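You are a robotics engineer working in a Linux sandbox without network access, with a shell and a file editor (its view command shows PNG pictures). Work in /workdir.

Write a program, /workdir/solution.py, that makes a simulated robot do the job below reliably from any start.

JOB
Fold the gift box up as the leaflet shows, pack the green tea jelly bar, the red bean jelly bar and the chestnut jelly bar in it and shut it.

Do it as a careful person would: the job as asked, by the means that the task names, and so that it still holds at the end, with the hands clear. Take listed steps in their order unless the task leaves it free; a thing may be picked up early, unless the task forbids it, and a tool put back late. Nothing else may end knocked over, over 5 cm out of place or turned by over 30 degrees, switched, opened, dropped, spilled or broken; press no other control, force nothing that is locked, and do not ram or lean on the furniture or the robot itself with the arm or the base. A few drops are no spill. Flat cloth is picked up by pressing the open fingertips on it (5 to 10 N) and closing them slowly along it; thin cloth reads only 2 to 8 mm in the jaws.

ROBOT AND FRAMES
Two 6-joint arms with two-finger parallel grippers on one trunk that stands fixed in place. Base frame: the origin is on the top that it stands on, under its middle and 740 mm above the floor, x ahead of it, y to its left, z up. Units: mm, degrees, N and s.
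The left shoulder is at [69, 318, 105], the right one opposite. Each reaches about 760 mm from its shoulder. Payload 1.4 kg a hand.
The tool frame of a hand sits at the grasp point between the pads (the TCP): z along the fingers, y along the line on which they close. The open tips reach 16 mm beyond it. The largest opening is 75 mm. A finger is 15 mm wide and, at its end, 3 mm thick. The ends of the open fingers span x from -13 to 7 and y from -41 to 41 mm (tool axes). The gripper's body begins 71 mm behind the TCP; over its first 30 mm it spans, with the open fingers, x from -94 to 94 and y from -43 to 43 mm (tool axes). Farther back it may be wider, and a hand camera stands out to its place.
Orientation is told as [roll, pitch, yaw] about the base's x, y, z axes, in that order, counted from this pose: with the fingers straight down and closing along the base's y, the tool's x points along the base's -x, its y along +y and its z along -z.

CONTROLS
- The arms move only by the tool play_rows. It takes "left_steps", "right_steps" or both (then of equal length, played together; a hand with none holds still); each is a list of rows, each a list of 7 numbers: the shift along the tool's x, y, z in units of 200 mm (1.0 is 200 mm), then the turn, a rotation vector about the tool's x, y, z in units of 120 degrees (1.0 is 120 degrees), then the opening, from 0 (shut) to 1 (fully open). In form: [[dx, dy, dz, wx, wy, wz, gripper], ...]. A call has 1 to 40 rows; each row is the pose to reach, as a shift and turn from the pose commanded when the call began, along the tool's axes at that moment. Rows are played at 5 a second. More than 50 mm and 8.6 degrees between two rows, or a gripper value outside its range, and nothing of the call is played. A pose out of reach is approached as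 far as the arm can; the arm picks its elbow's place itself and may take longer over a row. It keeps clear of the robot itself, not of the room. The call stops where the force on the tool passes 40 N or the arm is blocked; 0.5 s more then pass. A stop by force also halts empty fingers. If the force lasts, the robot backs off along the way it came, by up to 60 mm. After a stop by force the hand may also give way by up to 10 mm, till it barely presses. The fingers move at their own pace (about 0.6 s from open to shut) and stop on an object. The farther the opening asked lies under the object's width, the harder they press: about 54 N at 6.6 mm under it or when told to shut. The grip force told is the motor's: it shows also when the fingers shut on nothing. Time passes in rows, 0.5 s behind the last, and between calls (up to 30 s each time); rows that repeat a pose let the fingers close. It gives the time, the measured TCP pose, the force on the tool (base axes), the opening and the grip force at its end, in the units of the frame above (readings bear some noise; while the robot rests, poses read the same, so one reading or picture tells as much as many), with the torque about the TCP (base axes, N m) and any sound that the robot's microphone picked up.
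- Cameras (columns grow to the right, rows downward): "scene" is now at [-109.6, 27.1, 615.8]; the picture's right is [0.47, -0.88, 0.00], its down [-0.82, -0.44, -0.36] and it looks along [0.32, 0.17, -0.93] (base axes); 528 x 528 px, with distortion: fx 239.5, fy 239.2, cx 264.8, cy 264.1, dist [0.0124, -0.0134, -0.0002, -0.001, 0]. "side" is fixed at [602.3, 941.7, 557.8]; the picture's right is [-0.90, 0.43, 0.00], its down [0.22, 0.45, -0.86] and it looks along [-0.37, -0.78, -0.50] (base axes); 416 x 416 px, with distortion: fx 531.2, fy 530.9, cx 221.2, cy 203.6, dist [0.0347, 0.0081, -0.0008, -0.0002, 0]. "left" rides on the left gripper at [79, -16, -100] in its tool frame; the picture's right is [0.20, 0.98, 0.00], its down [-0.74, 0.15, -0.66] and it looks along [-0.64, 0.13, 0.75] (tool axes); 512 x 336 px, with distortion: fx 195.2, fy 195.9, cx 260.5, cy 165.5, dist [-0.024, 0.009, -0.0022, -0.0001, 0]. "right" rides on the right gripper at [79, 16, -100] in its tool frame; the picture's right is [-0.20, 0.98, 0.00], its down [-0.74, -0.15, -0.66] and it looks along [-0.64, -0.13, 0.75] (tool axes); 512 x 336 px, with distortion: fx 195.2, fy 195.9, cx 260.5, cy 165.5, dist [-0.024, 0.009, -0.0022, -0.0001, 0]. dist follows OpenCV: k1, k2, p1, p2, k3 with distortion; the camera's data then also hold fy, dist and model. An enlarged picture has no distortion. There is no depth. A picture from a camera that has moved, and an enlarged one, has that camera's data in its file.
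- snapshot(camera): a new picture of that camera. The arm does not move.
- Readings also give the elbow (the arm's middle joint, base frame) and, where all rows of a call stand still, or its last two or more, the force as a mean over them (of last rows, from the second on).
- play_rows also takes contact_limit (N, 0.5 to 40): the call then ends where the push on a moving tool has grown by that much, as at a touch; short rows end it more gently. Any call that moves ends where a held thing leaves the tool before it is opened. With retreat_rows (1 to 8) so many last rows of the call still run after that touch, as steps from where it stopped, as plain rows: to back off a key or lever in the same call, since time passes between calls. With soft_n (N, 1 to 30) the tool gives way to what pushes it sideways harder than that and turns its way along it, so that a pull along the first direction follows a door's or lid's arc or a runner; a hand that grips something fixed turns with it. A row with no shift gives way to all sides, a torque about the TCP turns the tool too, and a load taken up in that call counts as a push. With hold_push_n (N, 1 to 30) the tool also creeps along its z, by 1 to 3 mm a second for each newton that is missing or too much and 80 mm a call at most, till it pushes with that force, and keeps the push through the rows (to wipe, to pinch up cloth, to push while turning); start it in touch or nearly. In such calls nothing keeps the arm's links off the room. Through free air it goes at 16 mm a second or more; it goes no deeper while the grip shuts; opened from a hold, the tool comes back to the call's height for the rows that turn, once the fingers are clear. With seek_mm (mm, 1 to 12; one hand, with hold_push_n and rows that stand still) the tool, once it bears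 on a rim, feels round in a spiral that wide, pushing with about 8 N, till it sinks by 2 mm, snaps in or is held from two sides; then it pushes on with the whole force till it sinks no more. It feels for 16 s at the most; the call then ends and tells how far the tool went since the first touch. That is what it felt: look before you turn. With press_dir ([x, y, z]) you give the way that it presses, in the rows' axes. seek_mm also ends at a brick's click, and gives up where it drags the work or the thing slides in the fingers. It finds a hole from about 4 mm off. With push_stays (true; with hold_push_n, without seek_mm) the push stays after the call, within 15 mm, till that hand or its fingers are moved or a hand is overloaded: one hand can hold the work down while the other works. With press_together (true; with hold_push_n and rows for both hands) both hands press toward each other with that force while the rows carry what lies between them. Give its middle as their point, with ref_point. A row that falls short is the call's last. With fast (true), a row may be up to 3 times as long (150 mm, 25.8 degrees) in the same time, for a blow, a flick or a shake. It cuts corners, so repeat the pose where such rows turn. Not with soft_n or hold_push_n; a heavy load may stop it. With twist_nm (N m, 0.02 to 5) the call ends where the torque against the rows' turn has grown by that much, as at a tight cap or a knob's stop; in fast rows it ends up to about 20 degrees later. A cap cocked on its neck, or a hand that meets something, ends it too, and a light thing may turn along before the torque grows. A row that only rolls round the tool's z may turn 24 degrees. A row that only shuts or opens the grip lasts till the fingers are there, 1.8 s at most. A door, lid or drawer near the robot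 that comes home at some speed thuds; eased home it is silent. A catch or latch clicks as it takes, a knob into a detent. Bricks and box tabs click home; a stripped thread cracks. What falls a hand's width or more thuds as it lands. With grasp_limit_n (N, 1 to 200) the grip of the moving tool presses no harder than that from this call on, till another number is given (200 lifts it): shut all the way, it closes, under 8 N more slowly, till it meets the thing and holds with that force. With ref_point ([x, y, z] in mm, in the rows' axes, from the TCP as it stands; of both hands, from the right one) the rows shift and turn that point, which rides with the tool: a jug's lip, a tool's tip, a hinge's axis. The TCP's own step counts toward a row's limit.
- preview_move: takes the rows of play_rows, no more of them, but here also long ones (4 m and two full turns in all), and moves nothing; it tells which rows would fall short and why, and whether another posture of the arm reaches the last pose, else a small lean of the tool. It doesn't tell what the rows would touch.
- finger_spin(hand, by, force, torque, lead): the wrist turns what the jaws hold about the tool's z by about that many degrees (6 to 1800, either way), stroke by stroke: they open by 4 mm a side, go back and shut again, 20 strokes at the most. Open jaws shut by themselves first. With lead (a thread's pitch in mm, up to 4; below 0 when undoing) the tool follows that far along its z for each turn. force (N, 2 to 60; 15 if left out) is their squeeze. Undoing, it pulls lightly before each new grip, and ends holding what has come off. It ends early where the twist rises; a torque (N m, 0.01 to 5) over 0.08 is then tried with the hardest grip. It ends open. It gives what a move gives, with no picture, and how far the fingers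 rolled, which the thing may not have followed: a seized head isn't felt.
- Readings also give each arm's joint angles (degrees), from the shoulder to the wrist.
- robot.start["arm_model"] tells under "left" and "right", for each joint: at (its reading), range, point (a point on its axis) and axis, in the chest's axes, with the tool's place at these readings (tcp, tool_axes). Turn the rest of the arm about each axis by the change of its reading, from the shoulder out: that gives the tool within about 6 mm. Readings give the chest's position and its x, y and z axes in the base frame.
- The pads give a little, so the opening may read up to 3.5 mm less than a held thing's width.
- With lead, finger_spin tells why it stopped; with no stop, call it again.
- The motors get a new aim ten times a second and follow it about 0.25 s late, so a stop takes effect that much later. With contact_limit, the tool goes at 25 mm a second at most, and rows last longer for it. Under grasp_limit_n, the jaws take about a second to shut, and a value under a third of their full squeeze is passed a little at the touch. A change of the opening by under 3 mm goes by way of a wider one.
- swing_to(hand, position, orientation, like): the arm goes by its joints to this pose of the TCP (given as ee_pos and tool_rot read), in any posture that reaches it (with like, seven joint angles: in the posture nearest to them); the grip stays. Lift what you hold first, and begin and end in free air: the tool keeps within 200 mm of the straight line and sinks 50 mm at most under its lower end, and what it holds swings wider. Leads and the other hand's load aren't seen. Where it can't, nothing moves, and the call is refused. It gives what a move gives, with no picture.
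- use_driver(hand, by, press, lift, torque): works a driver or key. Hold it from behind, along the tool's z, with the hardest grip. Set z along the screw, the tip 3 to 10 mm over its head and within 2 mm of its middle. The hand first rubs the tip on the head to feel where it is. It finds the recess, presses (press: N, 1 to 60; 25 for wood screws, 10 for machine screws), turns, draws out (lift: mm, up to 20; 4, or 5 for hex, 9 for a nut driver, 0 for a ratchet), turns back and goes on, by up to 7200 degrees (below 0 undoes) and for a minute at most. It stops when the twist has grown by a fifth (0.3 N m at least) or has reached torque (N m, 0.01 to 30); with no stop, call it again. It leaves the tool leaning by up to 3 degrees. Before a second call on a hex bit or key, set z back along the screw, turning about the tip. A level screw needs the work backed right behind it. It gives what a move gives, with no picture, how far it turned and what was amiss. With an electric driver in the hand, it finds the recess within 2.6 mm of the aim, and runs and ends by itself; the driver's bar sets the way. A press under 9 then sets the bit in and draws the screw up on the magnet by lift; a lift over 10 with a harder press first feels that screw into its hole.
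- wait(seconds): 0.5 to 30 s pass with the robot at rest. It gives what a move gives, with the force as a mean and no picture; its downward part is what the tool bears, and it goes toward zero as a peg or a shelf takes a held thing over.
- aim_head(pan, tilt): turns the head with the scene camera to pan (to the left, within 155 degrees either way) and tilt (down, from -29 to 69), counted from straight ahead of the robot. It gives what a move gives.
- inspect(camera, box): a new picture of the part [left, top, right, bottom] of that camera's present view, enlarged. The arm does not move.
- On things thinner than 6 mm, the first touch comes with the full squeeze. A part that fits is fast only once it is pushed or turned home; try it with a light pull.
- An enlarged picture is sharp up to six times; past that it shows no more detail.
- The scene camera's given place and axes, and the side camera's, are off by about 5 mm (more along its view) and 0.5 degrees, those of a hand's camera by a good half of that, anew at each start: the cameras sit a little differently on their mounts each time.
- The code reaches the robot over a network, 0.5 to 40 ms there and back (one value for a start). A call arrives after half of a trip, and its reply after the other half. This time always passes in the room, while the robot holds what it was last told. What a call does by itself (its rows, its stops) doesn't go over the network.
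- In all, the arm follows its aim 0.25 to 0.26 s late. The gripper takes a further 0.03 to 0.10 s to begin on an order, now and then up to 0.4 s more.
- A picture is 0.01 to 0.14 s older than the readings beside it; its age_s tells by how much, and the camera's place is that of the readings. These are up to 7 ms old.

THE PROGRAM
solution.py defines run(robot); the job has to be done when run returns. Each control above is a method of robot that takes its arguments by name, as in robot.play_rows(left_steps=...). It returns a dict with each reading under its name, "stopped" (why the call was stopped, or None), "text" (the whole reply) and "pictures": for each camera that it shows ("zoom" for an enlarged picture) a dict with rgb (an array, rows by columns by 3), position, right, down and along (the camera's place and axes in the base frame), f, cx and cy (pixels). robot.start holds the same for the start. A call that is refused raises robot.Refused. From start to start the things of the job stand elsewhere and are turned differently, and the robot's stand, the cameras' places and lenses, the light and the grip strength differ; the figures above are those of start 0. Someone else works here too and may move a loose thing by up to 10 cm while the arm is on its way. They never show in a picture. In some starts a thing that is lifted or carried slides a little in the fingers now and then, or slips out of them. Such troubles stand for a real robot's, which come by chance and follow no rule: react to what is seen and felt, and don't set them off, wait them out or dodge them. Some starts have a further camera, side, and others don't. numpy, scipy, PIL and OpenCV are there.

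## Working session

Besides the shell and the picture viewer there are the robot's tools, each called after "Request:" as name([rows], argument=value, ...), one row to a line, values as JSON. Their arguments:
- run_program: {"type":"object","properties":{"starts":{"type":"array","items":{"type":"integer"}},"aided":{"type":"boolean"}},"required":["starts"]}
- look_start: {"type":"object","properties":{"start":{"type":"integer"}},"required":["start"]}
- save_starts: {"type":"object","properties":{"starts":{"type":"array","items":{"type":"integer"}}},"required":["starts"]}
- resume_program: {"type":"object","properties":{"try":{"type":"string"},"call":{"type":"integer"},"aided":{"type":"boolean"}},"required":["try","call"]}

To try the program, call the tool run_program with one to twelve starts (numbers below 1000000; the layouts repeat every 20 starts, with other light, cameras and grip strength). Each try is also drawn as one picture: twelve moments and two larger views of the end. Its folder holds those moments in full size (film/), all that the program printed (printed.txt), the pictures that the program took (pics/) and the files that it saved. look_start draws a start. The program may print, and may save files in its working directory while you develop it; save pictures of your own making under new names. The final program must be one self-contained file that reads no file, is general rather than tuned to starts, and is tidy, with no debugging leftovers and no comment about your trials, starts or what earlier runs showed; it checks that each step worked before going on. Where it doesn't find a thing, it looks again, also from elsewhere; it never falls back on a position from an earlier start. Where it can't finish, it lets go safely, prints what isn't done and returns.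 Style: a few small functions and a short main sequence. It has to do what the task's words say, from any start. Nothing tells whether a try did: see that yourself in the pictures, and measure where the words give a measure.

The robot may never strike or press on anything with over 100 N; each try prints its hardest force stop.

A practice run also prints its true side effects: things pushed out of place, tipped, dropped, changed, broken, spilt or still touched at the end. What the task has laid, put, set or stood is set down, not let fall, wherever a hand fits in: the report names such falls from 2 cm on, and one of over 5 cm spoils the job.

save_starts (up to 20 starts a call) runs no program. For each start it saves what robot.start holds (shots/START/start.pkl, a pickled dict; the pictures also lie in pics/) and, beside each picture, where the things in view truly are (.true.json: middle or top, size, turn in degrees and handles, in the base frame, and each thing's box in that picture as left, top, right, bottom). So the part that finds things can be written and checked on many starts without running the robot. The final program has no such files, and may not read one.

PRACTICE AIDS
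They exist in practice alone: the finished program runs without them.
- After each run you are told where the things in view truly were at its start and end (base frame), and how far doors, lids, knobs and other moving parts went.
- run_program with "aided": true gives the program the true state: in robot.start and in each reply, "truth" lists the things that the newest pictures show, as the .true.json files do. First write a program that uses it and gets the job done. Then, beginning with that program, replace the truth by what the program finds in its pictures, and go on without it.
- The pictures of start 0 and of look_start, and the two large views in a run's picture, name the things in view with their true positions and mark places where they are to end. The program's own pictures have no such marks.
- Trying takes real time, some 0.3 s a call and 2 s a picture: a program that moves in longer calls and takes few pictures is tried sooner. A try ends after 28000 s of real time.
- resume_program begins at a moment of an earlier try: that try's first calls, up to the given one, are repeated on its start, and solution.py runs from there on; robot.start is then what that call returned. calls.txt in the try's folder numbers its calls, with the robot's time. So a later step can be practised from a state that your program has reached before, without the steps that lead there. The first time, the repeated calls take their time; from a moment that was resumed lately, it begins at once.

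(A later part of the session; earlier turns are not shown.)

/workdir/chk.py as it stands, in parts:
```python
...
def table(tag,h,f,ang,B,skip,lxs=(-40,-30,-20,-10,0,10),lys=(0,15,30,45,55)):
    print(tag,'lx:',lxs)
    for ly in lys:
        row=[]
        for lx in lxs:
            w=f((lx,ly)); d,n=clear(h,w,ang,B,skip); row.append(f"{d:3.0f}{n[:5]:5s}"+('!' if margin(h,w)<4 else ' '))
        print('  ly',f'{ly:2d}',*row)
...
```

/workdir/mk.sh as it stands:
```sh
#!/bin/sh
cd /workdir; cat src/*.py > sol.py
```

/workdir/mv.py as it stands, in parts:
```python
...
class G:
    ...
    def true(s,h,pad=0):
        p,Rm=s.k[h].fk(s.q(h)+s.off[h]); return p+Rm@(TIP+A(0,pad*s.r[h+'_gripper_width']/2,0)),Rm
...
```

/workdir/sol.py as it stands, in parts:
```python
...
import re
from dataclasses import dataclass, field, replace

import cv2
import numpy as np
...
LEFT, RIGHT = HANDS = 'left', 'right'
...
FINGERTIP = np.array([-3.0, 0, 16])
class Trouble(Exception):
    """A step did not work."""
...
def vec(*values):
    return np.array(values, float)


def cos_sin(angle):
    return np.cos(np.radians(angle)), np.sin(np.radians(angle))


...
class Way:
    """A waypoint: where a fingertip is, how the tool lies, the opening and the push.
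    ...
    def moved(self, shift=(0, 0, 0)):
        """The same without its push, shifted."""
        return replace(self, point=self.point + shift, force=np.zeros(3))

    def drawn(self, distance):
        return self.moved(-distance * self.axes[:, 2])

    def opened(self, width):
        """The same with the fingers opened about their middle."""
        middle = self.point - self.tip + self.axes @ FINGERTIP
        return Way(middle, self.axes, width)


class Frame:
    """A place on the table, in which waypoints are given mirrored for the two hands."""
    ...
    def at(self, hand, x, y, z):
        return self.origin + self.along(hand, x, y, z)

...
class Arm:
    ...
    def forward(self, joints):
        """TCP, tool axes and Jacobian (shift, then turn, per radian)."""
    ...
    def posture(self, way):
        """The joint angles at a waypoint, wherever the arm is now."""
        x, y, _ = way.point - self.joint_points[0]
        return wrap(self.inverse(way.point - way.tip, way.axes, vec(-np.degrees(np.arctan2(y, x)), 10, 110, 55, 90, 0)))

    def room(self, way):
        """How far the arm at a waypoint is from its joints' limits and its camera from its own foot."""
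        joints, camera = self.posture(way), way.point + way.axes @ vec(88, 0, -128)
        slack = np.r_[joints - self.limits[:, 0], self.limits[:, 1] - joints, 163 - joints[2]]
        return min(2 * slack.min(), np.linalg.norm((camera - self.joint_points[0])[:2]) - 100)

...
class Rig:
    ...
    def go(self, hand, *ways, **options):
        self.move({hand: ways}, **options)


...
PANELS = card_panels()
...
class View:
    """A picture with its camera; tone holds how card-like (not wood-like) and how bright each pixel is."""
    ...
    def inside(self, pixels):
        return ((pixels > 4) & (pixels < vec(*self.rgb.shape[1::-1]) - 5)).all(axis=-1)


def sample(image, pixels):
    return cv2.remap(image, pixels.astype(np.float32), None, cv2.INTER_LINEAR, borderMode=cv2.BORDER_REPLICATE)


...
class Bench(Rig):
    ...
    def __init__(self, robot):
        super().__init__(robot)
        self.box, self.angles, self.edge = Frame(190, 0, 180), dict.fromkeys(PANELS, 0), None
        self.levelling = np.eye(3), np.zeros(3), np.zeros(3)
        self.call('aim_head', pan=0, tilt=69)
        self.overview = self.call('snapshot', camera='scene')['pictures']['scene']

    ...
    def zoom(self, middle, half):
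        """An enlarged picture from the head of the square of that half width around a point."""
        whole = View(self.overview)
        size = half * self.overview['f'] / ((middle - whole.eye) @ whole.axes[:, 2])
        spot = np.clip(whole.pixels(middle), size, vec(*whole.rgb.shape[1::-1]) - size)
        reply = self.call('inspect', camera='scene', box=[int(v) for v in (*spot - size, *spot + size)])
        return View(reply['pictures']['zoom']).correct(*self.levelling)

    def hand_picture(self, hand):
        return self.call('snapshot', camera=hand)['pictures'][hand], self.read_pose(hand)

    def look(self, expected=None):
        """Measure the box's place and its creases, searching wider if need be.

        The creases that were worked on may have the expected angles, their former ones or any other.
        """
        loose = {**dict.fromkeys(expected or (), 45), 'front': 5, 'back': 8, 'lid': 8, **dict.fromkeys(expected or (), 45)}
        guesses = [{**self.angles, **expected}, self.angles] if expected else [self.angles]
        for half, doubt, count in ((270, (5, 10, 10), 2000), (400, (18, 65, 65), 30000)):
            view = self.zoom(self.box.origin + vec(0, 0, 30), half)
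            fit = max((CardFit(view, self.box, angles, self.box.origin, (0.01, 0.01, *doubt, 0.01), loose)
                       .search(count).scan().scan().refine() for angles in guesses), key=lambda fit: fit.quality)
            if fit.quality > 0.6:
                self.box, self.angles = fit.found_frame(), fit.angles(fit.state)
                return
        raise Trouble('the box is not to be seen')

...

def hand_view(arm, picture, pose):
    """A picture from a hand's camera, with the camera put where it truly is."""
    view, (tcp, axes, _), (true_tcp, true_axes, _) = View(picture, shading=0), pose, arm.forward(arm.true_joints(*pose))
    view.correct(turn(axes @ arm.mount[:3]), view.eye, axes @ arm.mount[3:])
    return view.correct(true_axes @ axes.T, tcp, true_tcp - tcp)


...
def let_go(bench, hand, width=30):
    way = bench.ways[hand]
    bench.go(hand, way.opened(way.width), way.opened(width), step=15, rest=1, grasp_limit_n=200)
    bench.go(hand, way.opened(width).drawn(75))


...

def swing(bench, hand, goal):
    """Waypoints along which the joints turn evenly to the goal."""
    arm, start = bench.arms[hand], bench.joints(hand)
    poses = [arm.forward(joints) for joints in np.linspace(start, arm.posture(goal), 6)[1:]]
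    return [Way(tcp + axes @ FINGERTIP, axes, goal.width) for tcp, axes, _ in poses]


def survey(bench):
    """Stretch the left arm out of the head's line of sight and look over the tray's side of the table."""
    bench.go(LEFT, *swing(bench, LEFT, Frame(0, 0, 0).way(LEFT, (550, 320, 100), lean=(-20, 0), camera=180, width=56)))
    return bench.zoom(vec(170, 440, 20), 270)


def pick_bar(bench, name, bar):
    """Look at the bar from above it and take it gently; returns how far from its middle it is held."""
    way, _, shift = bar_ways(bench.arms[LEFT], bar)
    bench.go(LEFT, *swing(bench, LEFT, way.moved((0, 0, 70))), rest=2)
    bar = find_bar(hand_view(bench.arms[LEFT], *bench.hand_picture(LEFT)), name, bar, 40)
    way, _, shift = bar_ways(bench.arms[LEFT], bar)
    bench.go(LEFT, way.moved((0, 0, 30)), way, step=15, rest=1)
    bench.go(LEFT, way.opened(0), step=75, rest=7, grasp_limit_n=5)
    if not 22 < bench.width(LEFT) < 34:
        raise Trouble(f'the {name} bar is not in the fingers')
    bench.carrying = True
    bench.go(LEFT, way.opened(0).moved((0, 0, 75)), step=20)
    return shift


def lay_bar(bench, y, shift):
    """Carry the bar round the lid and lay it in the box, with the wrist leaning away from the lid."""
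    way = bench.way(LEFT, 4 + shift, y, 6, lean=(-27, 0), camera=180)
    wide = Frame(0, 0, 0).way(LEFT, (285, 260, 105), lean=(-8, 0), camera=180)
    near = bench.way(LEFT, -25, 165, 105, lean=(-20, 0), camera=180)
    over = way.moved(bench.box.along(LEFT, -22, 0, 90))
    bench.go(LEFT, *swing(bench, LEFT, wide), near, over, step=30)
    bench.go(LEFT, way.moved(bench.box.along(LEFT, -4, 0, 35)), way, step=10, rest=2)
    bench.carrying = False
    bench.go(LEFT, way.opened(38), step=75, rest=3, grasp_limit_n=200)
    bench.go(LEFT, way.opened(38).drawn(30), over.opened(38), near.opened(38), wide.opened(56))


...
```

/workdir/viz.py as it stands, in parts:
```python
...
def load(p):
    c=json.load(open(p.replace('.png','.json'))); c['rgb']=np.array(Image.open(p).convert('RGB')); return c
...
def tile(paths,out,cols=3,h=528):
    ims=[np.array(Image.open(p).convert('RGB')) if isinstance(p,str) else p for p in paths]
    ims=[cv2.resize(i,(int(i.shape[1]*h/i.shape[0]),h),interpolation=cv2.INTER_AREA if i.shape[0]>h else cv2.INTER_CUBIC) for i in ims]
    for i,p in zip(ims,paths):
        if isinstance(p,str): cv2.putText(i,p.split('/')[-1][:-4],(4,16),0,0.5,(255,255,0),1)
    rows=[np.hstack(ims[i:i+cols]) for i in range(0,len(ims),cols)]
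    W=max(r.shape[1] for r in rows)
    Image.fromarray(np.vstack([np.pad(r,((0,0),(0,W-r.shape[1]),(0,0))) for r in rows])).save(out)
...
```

```bash
cd /workdir; cat > src/e_bars.py <<'E'


# ---------------------------------------------------------------- the jelly bars

BARS = {'green tea': -45, 'red bean': 0, 'chestnut': 45}


def wrapper_colour(view, name):
    """How much each pixel of a hand's picture has the colour of that bar's wrapper (0 to 1)."""
    rgb = cv2.GaussianBlur(view.rgb.astype(np.float32), (0, 0), 0.8)
    height, width, _ = rgb.shape
    grey = rgb[-height // 8:-height // 30, width // 3:-width // 3].mean(axis=(0, 1))
    red, green, blue = cv2.split(np.log(rgb * (grey.mean() / grey) + 14))
    excess = {'green tea': np.minimum(green - red, green - blue) - 0.07,
              'red bean': np.minimum(red - green, blue - green - 0.1 * (red - blue)) - 0.1,
              'chestnut': (green - blue - np.abs(red - green) - 0.25) / 2}[name]
    return np.clip(excess / 0.14, 0, 1)


def find_bar(view, name, near, reach):
    """The bar's place within reach of a point, or None: a rectangle of its colour, whose label doesn't count."""
    steps = np.arange(-reach - 50, reach + 51, 2.0)
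    xs, ys = np.meshgrid(near[0] + steps, near[1] + steps)
    pixels = view.pixels(np.dstack([xs, ys, 0 * xs + 15]))
    colour = sample(wrapper_colour(view, name), pixels) * view.inside(pixels)
    us, vs = np.meshgrid(*[np.arange(-56, 57, 2.0)] * 2)
    best, found = 0.5, None
    for yaw in range(-90, 90, 3):
        c, s = cos_sin(yaw)
        along, across = np.abs(us * c + vs * s), np.abs(vs * c - us * s)
        body, label, around = ((along < x) & (across < y) for x, y in ((43, 16), (30, 13), (51, 24)))
        wrapper, around = body & ~label, around & ~body
        score = cv2.filter2D(colour, -1, wrapper / wrapper.sum() - around / around.sum(), borderType=cv2.BORDER_CONSTANT)
        if score.max() > best:
            top = score > score.max() - 0.03
            best, found = score.max(), Frame(xs[top].mean(), ys[top].mean(), yaw)
    find_bar.score = best
    return found
E
cat > tmp/e_tail.py <<'E'


def bar_ways(arm, bar):
    """The grip on a bar that leaves the arm most room, its wrist leaning to the camera's side if it can."""
    def worth(choice):
        way, lean, shift = choice
        return min(arm.room(way), arm.room(way.moved((0, 0, 70))), 12) + lean / 6 - shift / 3

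    return max(((Frame(bar.x, bar.y, bar.yaw + flip).way(LEFT, (shift, 0, 9), (-lean, 0), 180, 56), lean, shift)
                for flip in (0, 180) for lean in (24, 16, 8, 0, -8) for shift in (0, 12)), key=worth)
E
cat tmp/e_tail.py >> src/e_bars.py; ./mk.sh
cat > t30.py <<'E'
import pickle,json,glob,numpy as np,cv2,viz,sys,time
from sol import *
def show(v,near=(180,480),reach=200,T=None):
    im=cv2.resize(v.rgb,None,fx=1,fy=1); out=[]; m=np.zeros_like(v.rgb)
    for k,name in enumerate(BARS):
        f=find_bar(v,name,near,reach); m[...,(1,2,0)[k]]=255*wrapper_colour(v,name)
        out.append(f'{name[:3]} {find_bar.score:.2f}'+(f' ({f.x-T[name].x:.0f},{f.y-T[name].y:.0f},{(f.yaw-T[name].yaw+90)%180-90:.0f})' if f and T and name in T else ''))
        if f: cv2.polylines(im,[np.int32(v.pixels(np.array([f.at(LEFT,x,y,22) for x,y in((41,15),(41,-15),(-41,-15),(-41,15))])))],True,(0,255,255),1)
    return np.hstack([im[:230],m[:230]]),out
if __name__=='__main__':
    ims=[]
    for s in (0,5,7,10,13,16,17):
        im,out=show(View(pickle.load(open(f'shots/{s}/start.pkl','rb'))['pictures']['left'])); ims.append(im); print(s,*out)
    for f in sorted(glob.glob('runs/062_start3/bar*.pkl'))[1::2]:
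        d=pickle.load(open(f,'rb')); v=View(d['picture']); v.eye,v.axes=d['eye'],d['axes']; t=time.time()
        im,out=show(v,T=d['bars']); ims.append(im); print(f,*out,time.time()-t)
    viz.tile(ims,'tmp/a.png',2,210)
E
python3 t30.py
```

```text
0 gre 0.52 red 0.50 che 0.50
5 gre 0.50 red 0.50 che 0.50
7 gre 0.50 red 0.81 che 0.50
10 gre 0.50 red 0.52 che 0.50
13 gre 0.50 red 0.55 che 0.50
16 gre 0.50 red 0.50 che 0.62
17 gre 0.50 red 0.50 che 0.50
runs/062_start3/bar176.pkl gre 0.75 (-4,-1,0) red 0.50 che 0.58 (-4,4,1) 0.556797981262207
runs/062_start3/bar188.pkl gre 0.50 red 0.78 (3,1,1) che 0.50 0.5719282627105713
runs/062_start3/bar200.pkl gre 0.50 red 0.50 che 0.50 0.5924997329711914
```

View /workdir/tmp/a.png

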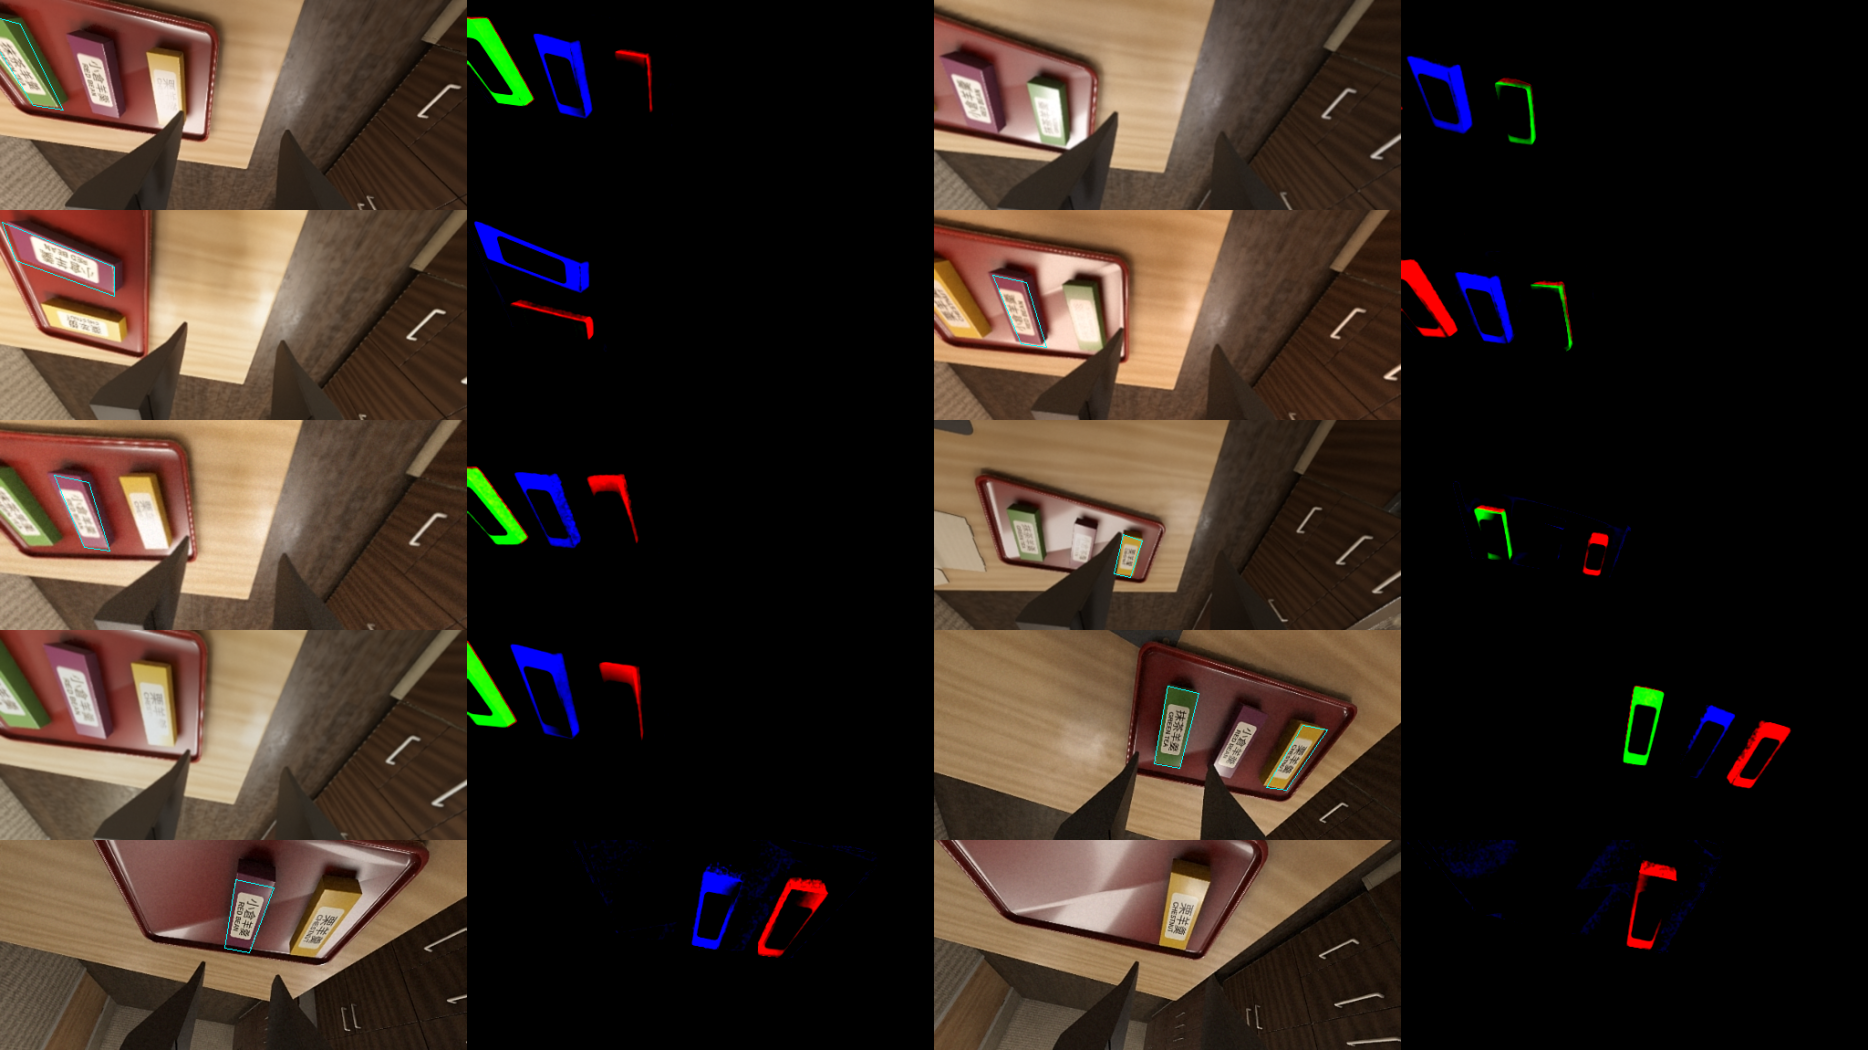

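```bash
cd /workdir; cat > src/e_bars.py <<'E'


# ---------------------------------------------------------------- the jelly bars

BARS = {'green tea': -45, 'red bean': 0, 'chestnut': 45}


def wrapper_colour(view, name):
    """Above zero where a hand's picture has the colour of that bar; the grey gripper gives the white balance."""
    rgb = cv2.GaussianBlur(view.rgb.astype(np.float32), (0, 0), 1)
    height, width, _ = rgb.shape
    grey = rgb[-height // 8:-height // 30, width // 3:-width // 3].mean(axis=(0, 1))
    red, green, blue = cv2.split(np.log(rgb * (grey.mean() / grey) + 14))
    return {'green tea': np.minimum(green - red, green - blue) - 0.06,
            'red bean': np.minimum(red - green, blue - green - 0.1 * (red - blue)) - 0.14,
            'chestnut': np.minimum(green - blue - np.abs(red - green) - 0.22, red - green + 0.02)}[name]


def find_bar(view, name, near, reach):
    """The bar's place within reach of a point, or None where no patch of its colour has its shape."""
    xs, ys = np.meshgrid(*[np.arange(-reach - 50, reach + 50) + middle for middle in near[:2]])
    pixels = view.pixels(np.dstack([xs, ys, 0 * xs + 13]))
    inside = np.uint8(view.inside(pixels))
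    mask = cv2.morphologyEx((sample(wrapper_colour(view, name), pixels) > 0) * inside, cv2.MORPH_OPEN, np.ones((3, 3)))
    count, patches = cv2.connectedComponents(cv2.morphologyEx(mask, cv2.MORPH_CLOSE, np.ones((9, 9))))
    for patch in (patches == index for index in range(1, count)):
        outline = cv2.convexHull(np.float32([xs[patch], ys[patch]]).T.copy())
        (x, y), (length, width), yaw = cv2.minAreaRect(outline)
        bar = Frame(x, y, yaw + 90 * (width > length))
        slant = np.abs((view.eye - bar.origin) @ bar.axes)
        size = vec(max(length, width), min(length, width)) - 18 * slant[:2] / slant[2]
        whole = cv2.erode(inside, np.ones((5, 5)))[patch].all() and cv2.contourArea(outline) > 0.8 * length * width
        if patch.sum() > 300: find_bar.score = (size.round(), whole)
        if whole and 72 < size[0] < 92 and 12 < size[1] < 38:
            return bar
    return None
E
cat tmp/e_tail.py >> src/e_bars.py; ./mk.sh
sed -i 's/255\*wrapper_colour(v,name)/255*(wrapper_colour(v,name)>0)/; s/{find_bar.score:.2f}/{find_bar.score}/; s/f=find_bar(v,name/find_bar.score=None; f=find_bar(v,name/' t30.py; python3 t30.py
```

```text
0 gre (array([78., 27.]), np.False_) red (array([79., 30.]), True) che (array([60., 31.]), False)
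5 gre (array([82., 30.]), True) red (array([87., 34.]), np.False_) che None
7 gre None red (array([79., 26.]), np.False_) che (array([78., 20.]), False)
10 gre (array([79., 26.]), False) red (array([77., 30.]), True) che (array([85., 30.]), np.False_)
13 gre (array([79., 27.]), np.False_) red (array([80., 29.]), True) che (array([71., 32.]), False)
16 gre (array([87., 33.]), True) red None che (array([82., 32.]), True)
17 gre (array([69., 26.]), np.False_) red (array([80., 30.]), True) che (array([68., 32.]), False)
runs/062_start3/bar176.pkl gre (array([80., 30.]), True) (-3,-0,1) red (array([47., 25.]), False) che (array([82., 30.]), True) (-3,1,-1) 0.16766071319580078
runs/062_start3/bar188.pkl gre None red (array([78., 32.]), True) (4,1,-0) che (array([84., 28.]), True) (1,1,0) 0.16223835945129395
runs/062_start3/bar200.pkl gre None red None che (array([84., 30.]), True) (0,2,1) 0.1598508358001709
```

View /workdir/tmp/a.png

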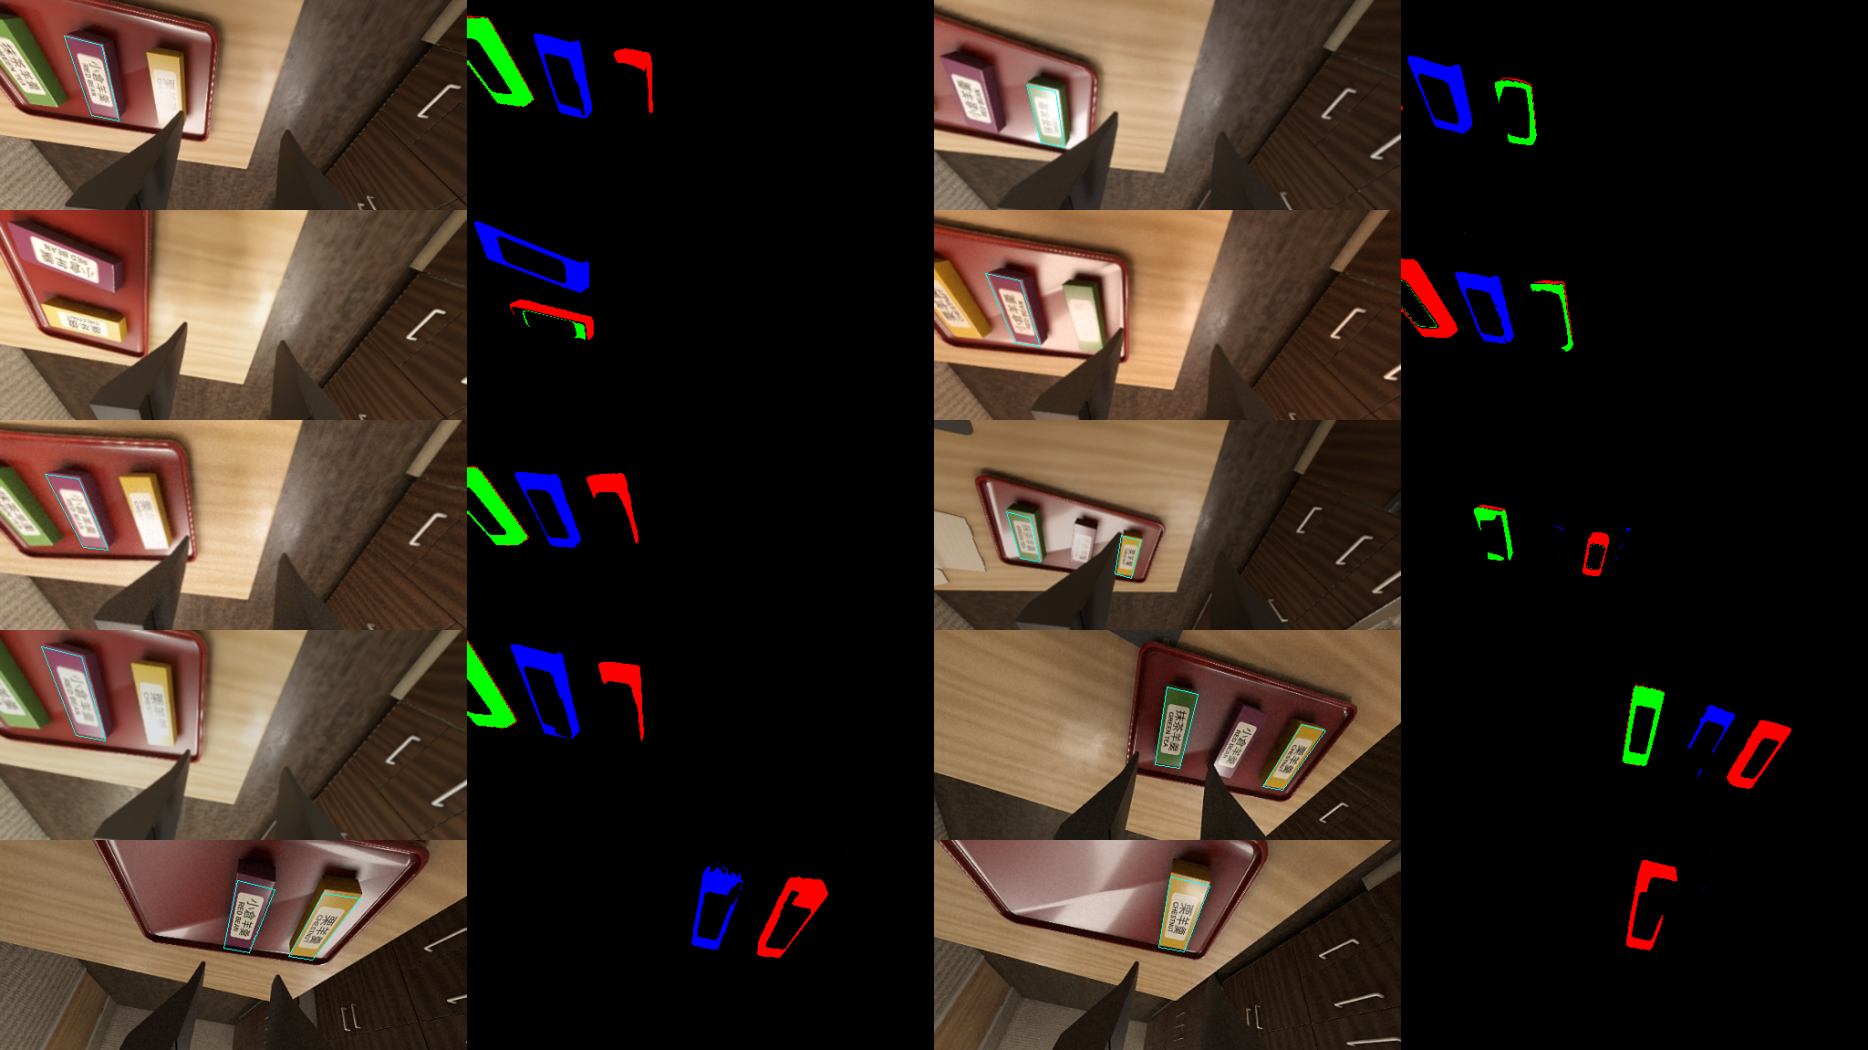

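```bash
cd /workdir; python3 - <<'E'
s=open('src/e_bars.py').read()
s=s.replace("        if patch.sum() > 300: find_bar.score = (size.round(), whole)\n","")
s=s.replace("np.minimum(green - red, green - blue) - 0.06,","np.minimum(green - red, green - blue) - 0.06 - (rgb[..., 0] > 230),")
s=s[:s.index("def bar_ways")]
s+='''def swing(bench, hand, goal):
    """Waypoints along which the joints turn evenly to the goal, while the height changes evenly too."""
    arm, start, ways = bench.arms[hand], bench.joints(hand), []
    heights = np.linspace(bench.ways[hand].point[2], goal.point[2], 7)
    for joints, height in list(zip(np.linspace(start, arm.posture(goal), 7), heights))[1:]:
        tcp, axes, _ = arm.forward(joints)
        ways.append(Way(vec(*(tcp + axes @ FINGERTIP)[:2], height), axes, goal.width))
    return ways


def clear_of_lid(bench, ways):
    corners = vec((0, 0, 0), (-94, 43, -90), (-94, -43, -90), (104, 35, -116), (104, -35, -116))
    x, y, _ = ((np.vstack([way.point + corners @ way.axes.T for way in ways]) - bench.box.origin) @ bench.box.axes).T
    return ((x < 45) | (np.abs(y) > 145)).all()


def sight_bar(bench, name, near, reach):
    return find_bar(hand_view(bench.arms[LEFT], *bench.hand_picture(LEFT)), name, near, reach)


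def search_bar(bench, name, places):
    """Look for the bar about each of the places, from one side after another."""
    for cameras, aheads in (((180,), (0, 60)), ((-90, -20, 90), (0, 70, -70))):
        for near, camera, ahead in product(places, cameras, aheads):
            way = Frame(*near[:2], camera).way(LEFT, (-ahead, 0, 125), camera=0, width=56)
            if bench.arms[LEFT].room(way) > 0 and clear_of_lid(bench, ways := swing(bench, LEFT, way)):
                bench.go(LEFT, *ways, rest=2)
                if bar := sight_bar(bench, name, near, 200):
                    return bar
    raise Trouble(f'the {name} bar is not to be seen')


def bar_grip(bench, bar):
    """The grip on a bar that leaves the arm most room, its wrist leaning to the camera's side if it can."""
    def worth(choice):
        way, lean, shift = choice
        ways = way, way.moved((0, 0, 70))
        return min(*map(bench.arms[LEFT].room, ways), 12) + lean / 6 - shift / 3 + 50 * clear_of_lid(bench, ways)

    return max(((Frame(bar.x, bar.y, bar.yaw + flip).way(LEFT, (shift, 0, 9), (-lean, 0), 180, 56), lean, shift)
                for flip in (0, 180) for lean in (24, 16, 8, 0, -8) for shift in (0, 12)), key=worth)[::2]


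def pick_bar(bench, name, bar):
    """Look at the bar once more from just above it and take it gently; returns how far from its middle it is held."""
    for _ in range(3):
        bench.go(LEFT, *swing(bench, LEFT, bar_grip(bench, bar)[0].moved((0, 0, 70))), rest=2)
        former, bar = bar, sight_bar(bench, name, bar.origin, 130) or bar
        if np.linalg.norm(bar.origin - former.origin) < 15:
            break
    way, shift = bar_grip(bench, bar)
    bench.go(LEFT, way.moved((0, 0, 30)), way, step=15, rest=1)
    bench.go(LEFT, way.opened(0), step=75, rest=7, grasp_limit_n=5)
    if not 13 < bench.width(LEFT) < 35:
        raise Trouble('it is not in the fingers')
    bench.carrying = True
    bench.go(LEFT, way.opened(0).moved((0, 0, 45)), step=20)
    return shift


def lay_bar(bench, y, shift):
    """Carry the bar round the lid and lay it in the box, with the wrist leaning away from the lid."""
    way = bench.way(LEFT, 2 + shift, y, 6, lean=(-27, 0), camera=180)
    beside = bench.way(LEFT, -20, 200, 54, lean=(-24, 0), camera=180)
    over = way.moved(bench.box.along(LEFT, -18, 0, 78))
    if bench.box.origin[1] + 150 < bench.ways[LEFT].point[1]:
        bench.go(LEFT, *swing(bench, LEFT, beside), step=30)
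    bench.go(LEFT, bench.ways[LEFT].moved((0, 0, 32)), over, step=30)
    bench.go(LEFT, way.moved(bench.box.along(LEFT, -4, 0, 35)), way, step=10, rest=2)
    if not 13 < bench.width(LEFT) < 35:
        raise Trouble('it has slipped out')
    bench.carrying = False
    bench.go(LEFT, way.opened(38), step=75, rest=3, grasp_limit_n=200)
    bench.go(LEFT, way.opened(38).drawn(30), over.opened(38))


def is_packed(bench, bar):
    corners = vec(*[bar.at(LEFT, x, y, 0) for x in (-41, 41) for y in (-15, 15)])
    return (np.abs((corners - bench.box.origin) @ bench.box.axes) < (60, 93, 1)).all()


def pack(bench, name):
    """Bring the bar to its place in the box and see that it lies there."""
    places = [bench.tray.origin]
    for _ in range(6):
        bar = search_bar(bench, name, places)
        if is_packed(bench, bar):
            return
        try:
            lay_bar(bench, BARS[name], pick_bar(bench, name, bar))
        except Trouble as trouble:
            print(f'The {name} bar: {trouble}.')
            bench.carrying = False
            let_go(bench, LEFT, 44)
        places = [bench.ways[LEFT].point, bar.origin, bench.tray.origin]
    raise Trouble(f'the {name} bar is not in the box')
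'''
open('src/e_bars.py','w').write(s)
s=open('src/a_core.py').read()
s=s.replace("from dataclasses import dataclass, field, replace\n","from dataclasses import dataclass, field, replace\nfrom itertools import product\n")
open('src/a_core.py','w').write(s)
s=open('src/c_job.py').read()
s=s.replace('''def hand_view(arm''','''def find_tray(bench):
    """The middle of the red tray on the table."""
    view = bench.zoom(vec(130, 250, 0), 520)
    xs, ys = np.meshgrid(np.arange(-50, bench.edge, 2), np.arange(-400.0, 680, 2))
    pixels = view.pixels(np.dstack([xs, ys, 0 * xs + 8]))
    red, green, blue = cv2.split(np.log(sample(view.rgb, pixels).astype(np.float32) + 8))
    mask = np.uint8((red - green > 0.5) & (red - green > 2.2 * (green - blue)) & view.inside(pixels))
    mask = cv2.morphologyEx(cv2.morphologyEx(mask, cv2.MORPH_OPEN, np.ones((2, 2))), cv2.MORPH_CLOSE, np.ones((25, 25)))
    count, patches, sizes, _ = cv2.connectedComponentsWithStats(mask)
    if count < 2:
        raise Trouble('the tray is not to be seen')
    patch = patches == 1 + sizes[1:, cv2.CC_STAT_AREA].argmax()
    (x, y), (length, width), yaw = cv2.minAreaRect(np.float32([xs[patch], ys[patch]]).T.copy())
    bench.tray = Frame(x, y, yaw + 90 * (width > length))


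def hand_view(arm''')
s=s.replace("self.box, self.angles, self.edge = Frame(190, 0, 180), dict.fromkeys(PANELS, 0), None","self.box, self.angles, self.edge, self.tray = Frame(190, 0, 180), dict.fromkeys(PANELS, 0), None, None")
s=s.replace("loose = {**dict.fromkeys(expected or (), 45), 'front': 5, 'back': 8, 'lid': 8, **dict.fromkeys(expected or (), 45)}","loose = {'front': 5, 'back': 8, 'lid': 8, **dict.fromkeys(expected or (), 45)}")
open('src/c_job.py','w').write(s)
E
./mk.sh; cat > t31.py <<'E'
import pickle,json,numpy as np
from sol import *
class B: pass
for s in range(20):
    st=pickle.load(open(f'shots/{s}/start.pkl','rb')); T={t['name']:t for t in json.load(open(f'shots/{s}/pics/000_scene.true.json'))['things']}
    b=B(); b.edge=290 if s==19 else 338; b.zoom=lambda *a: View(st['pictures']['scene']); find_tray(b); t=T['sweets tray']
    print(s,t['centre'][:2],t['yaw'],'err',round(b.tray.x-t['centre'][0]),round(b.tray.y-t['centre'][1]),round((b.tray.yaw-t['yaw'])%180-90),'box',T['gift box']['centre'][:2],T['gift box']['yaw']-90)
E
python3 t31.py
```

```text
0 [217.0, 485.0] 0.0 err 34 -37 0 box [205.0, 98.0] -5.0
1 [215.0, 534.0] -176.0 err 6 10 0 box [209.0, 67.0] -1.0
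2 [118.0, 493.0] 66.0 err -70 -16 -16 box [185.0, 75.0] 22.0
3 [130.0, 501.0] 12.0 err 8 31 1 box [183.0, 92.0] -4.0
4 [151.0, 501.0] -134.0 err -17 15 0 box [198.0, 107.0] 18.0
5 [233.0, 445.0] 173.0 err -5 4 -1 box [185.0, 85.0] -4.0
6 [196.0, 502.0] 152.0 err 4 -6 -1 box [186.0, 120.0] -17.0
7 [187.0, 460.0] -96.0 err 30 -17 -84 box [207.0, 104.0] 15.0
8 [210.0, 441.0] 10.0 err 26 125 57 box [195.0, 65.0] -12.0
9 [130.0, 456.0] -98.0 err -6 6 0 box [174.0, 103.0] -28.0
10 [224.0, 469.0] -177.0 err 15 -7 -12 box [208.0, 73.0] -22.0
11 [153.0, 477.0] -106.0 err -9 -5 1 box [201.0, 118.0] 19.0
12 [182.0, 480.0] -8.0 err 3 35 0 box [205.0, 58.0] -23.0
13 [213.0, 457.0] 7.0 err 36 -9 1 box [209.0, 112.0] -11.0
14 [121.0, 507.0] 118.0 err 10 4 0 box [190.0, 88.0] -26.0
15 [141.0, 501.0] -80.0 err -7 6 4 box [191.0, 112.0] 17.0
16 [218.0, 491.0] -10.0 err -31 -105 -86 box [207.0, 135.0] -10.0
17 [206.0, 477.0] 7.0 err -64 92 -29 box [204.0, 113.0] 2.0
18 [175.0, 507.0] 2.0 err -3 25 1 box [179.0, 59.0] -27.0
19 [120.0, 162.0] 94.0 err 4 2 0 box [151.0, -131.0] 14.0
```

```bash
cd /workdir; cut -c1-230 runs/059_start0/printed.txt | tail -12; python3 viz.py 059 3 420 "-3:"
```

```text
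#199 hook: l tip[ 30.  10. 155.] F[ 1. -1.  2.] w37 box(259,-42,1|-181,0) Linner=90 Llidwing=95 Louter=89 Lwalltop=89 Rlidwing=94 back=84 front=88 lid=3 tuckflap=110
#203 stop: l tip[ 15.  11. 148.] F[0. 0. 1.] w32 g1 r tip[ 67.  29. -10.] F[1. 1. 8.] g42 box(259,-42,1|-181,0) Linner=90 Llidwing=95 Louter=89 Lwalltop=89 Rlidwing=94 Rwalltop=89 back=84 lid=16 tuckflap=112
#204 shut40: l tip[-17.   9. 122.] F[0. 0. 2.] w34 g1 r tip[ 67.  29. -10.] F[2. 1. 8.] g42 box(257,-42,1|-180,0) Linner=90 Llidwing=95 Louter=89 Lwalltop=89 Rlidwing=94 Rwalltop=89 back=84 lid=36 tuckflap=117
#207 shut58: l tip[-29.   8.  99.] F[0. 0. 1.] w35 g1 r tip[ 67.  29. -10.] F[-0.  1.  7.] g42 box(257,-44,1|-180,0) Linner=90 Llidwing=95 Louter=89 Lwalltop=89 Rlidwing=94 Rwalltop=89 back=84 front=88 lid=50 tuckflap=122
#209 shut75: l tip[-36.   6.  72.] F[ 0. -1.  2.] w38 g1 r tip[ 67.  29. -10.] F[-0.  1.  8.] g42 box(262,-45,1|-180,0) Linner=91 Llidwing=95 Louter=89 Lwalltop=89 Rlidwing=94 Rwalltop=89 back=84 front=88 lid=65 tuckflap=120
#211 open: l tip[-15.   9.  76.] F[-1.  1.  0.] w62 box(258,-44,1|-179,0) Linner=91 Llidwing=95 Louter=89 Lwalltop=89 Rlidwing=94 Rwalltop=89 back=84 front=88 lid=81 tuckflap=92
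#212 home: l tip[-22.  14.  54.] F[ 0. -0.  3.] w71 box(252,-38,1|-179,0) Linner=91 Llidwing=94 Louter=89 Rinner=90 Rlidwing=94 Rwalltop=89 back=84 front=88 lid=98 tuckflap=81
#216 rest: l tip[-21.  45. 106.] F[ 1.  0. -0.] w71 box(250,-34,1|-179,0) Llidwing=94 Louter=89 Lwalltop=89 Rinner=90 Rlidwing=94 Router=89 Rwalltop=89 front=88 lid=95 tuckflap=84
runs/059_start0 3
```

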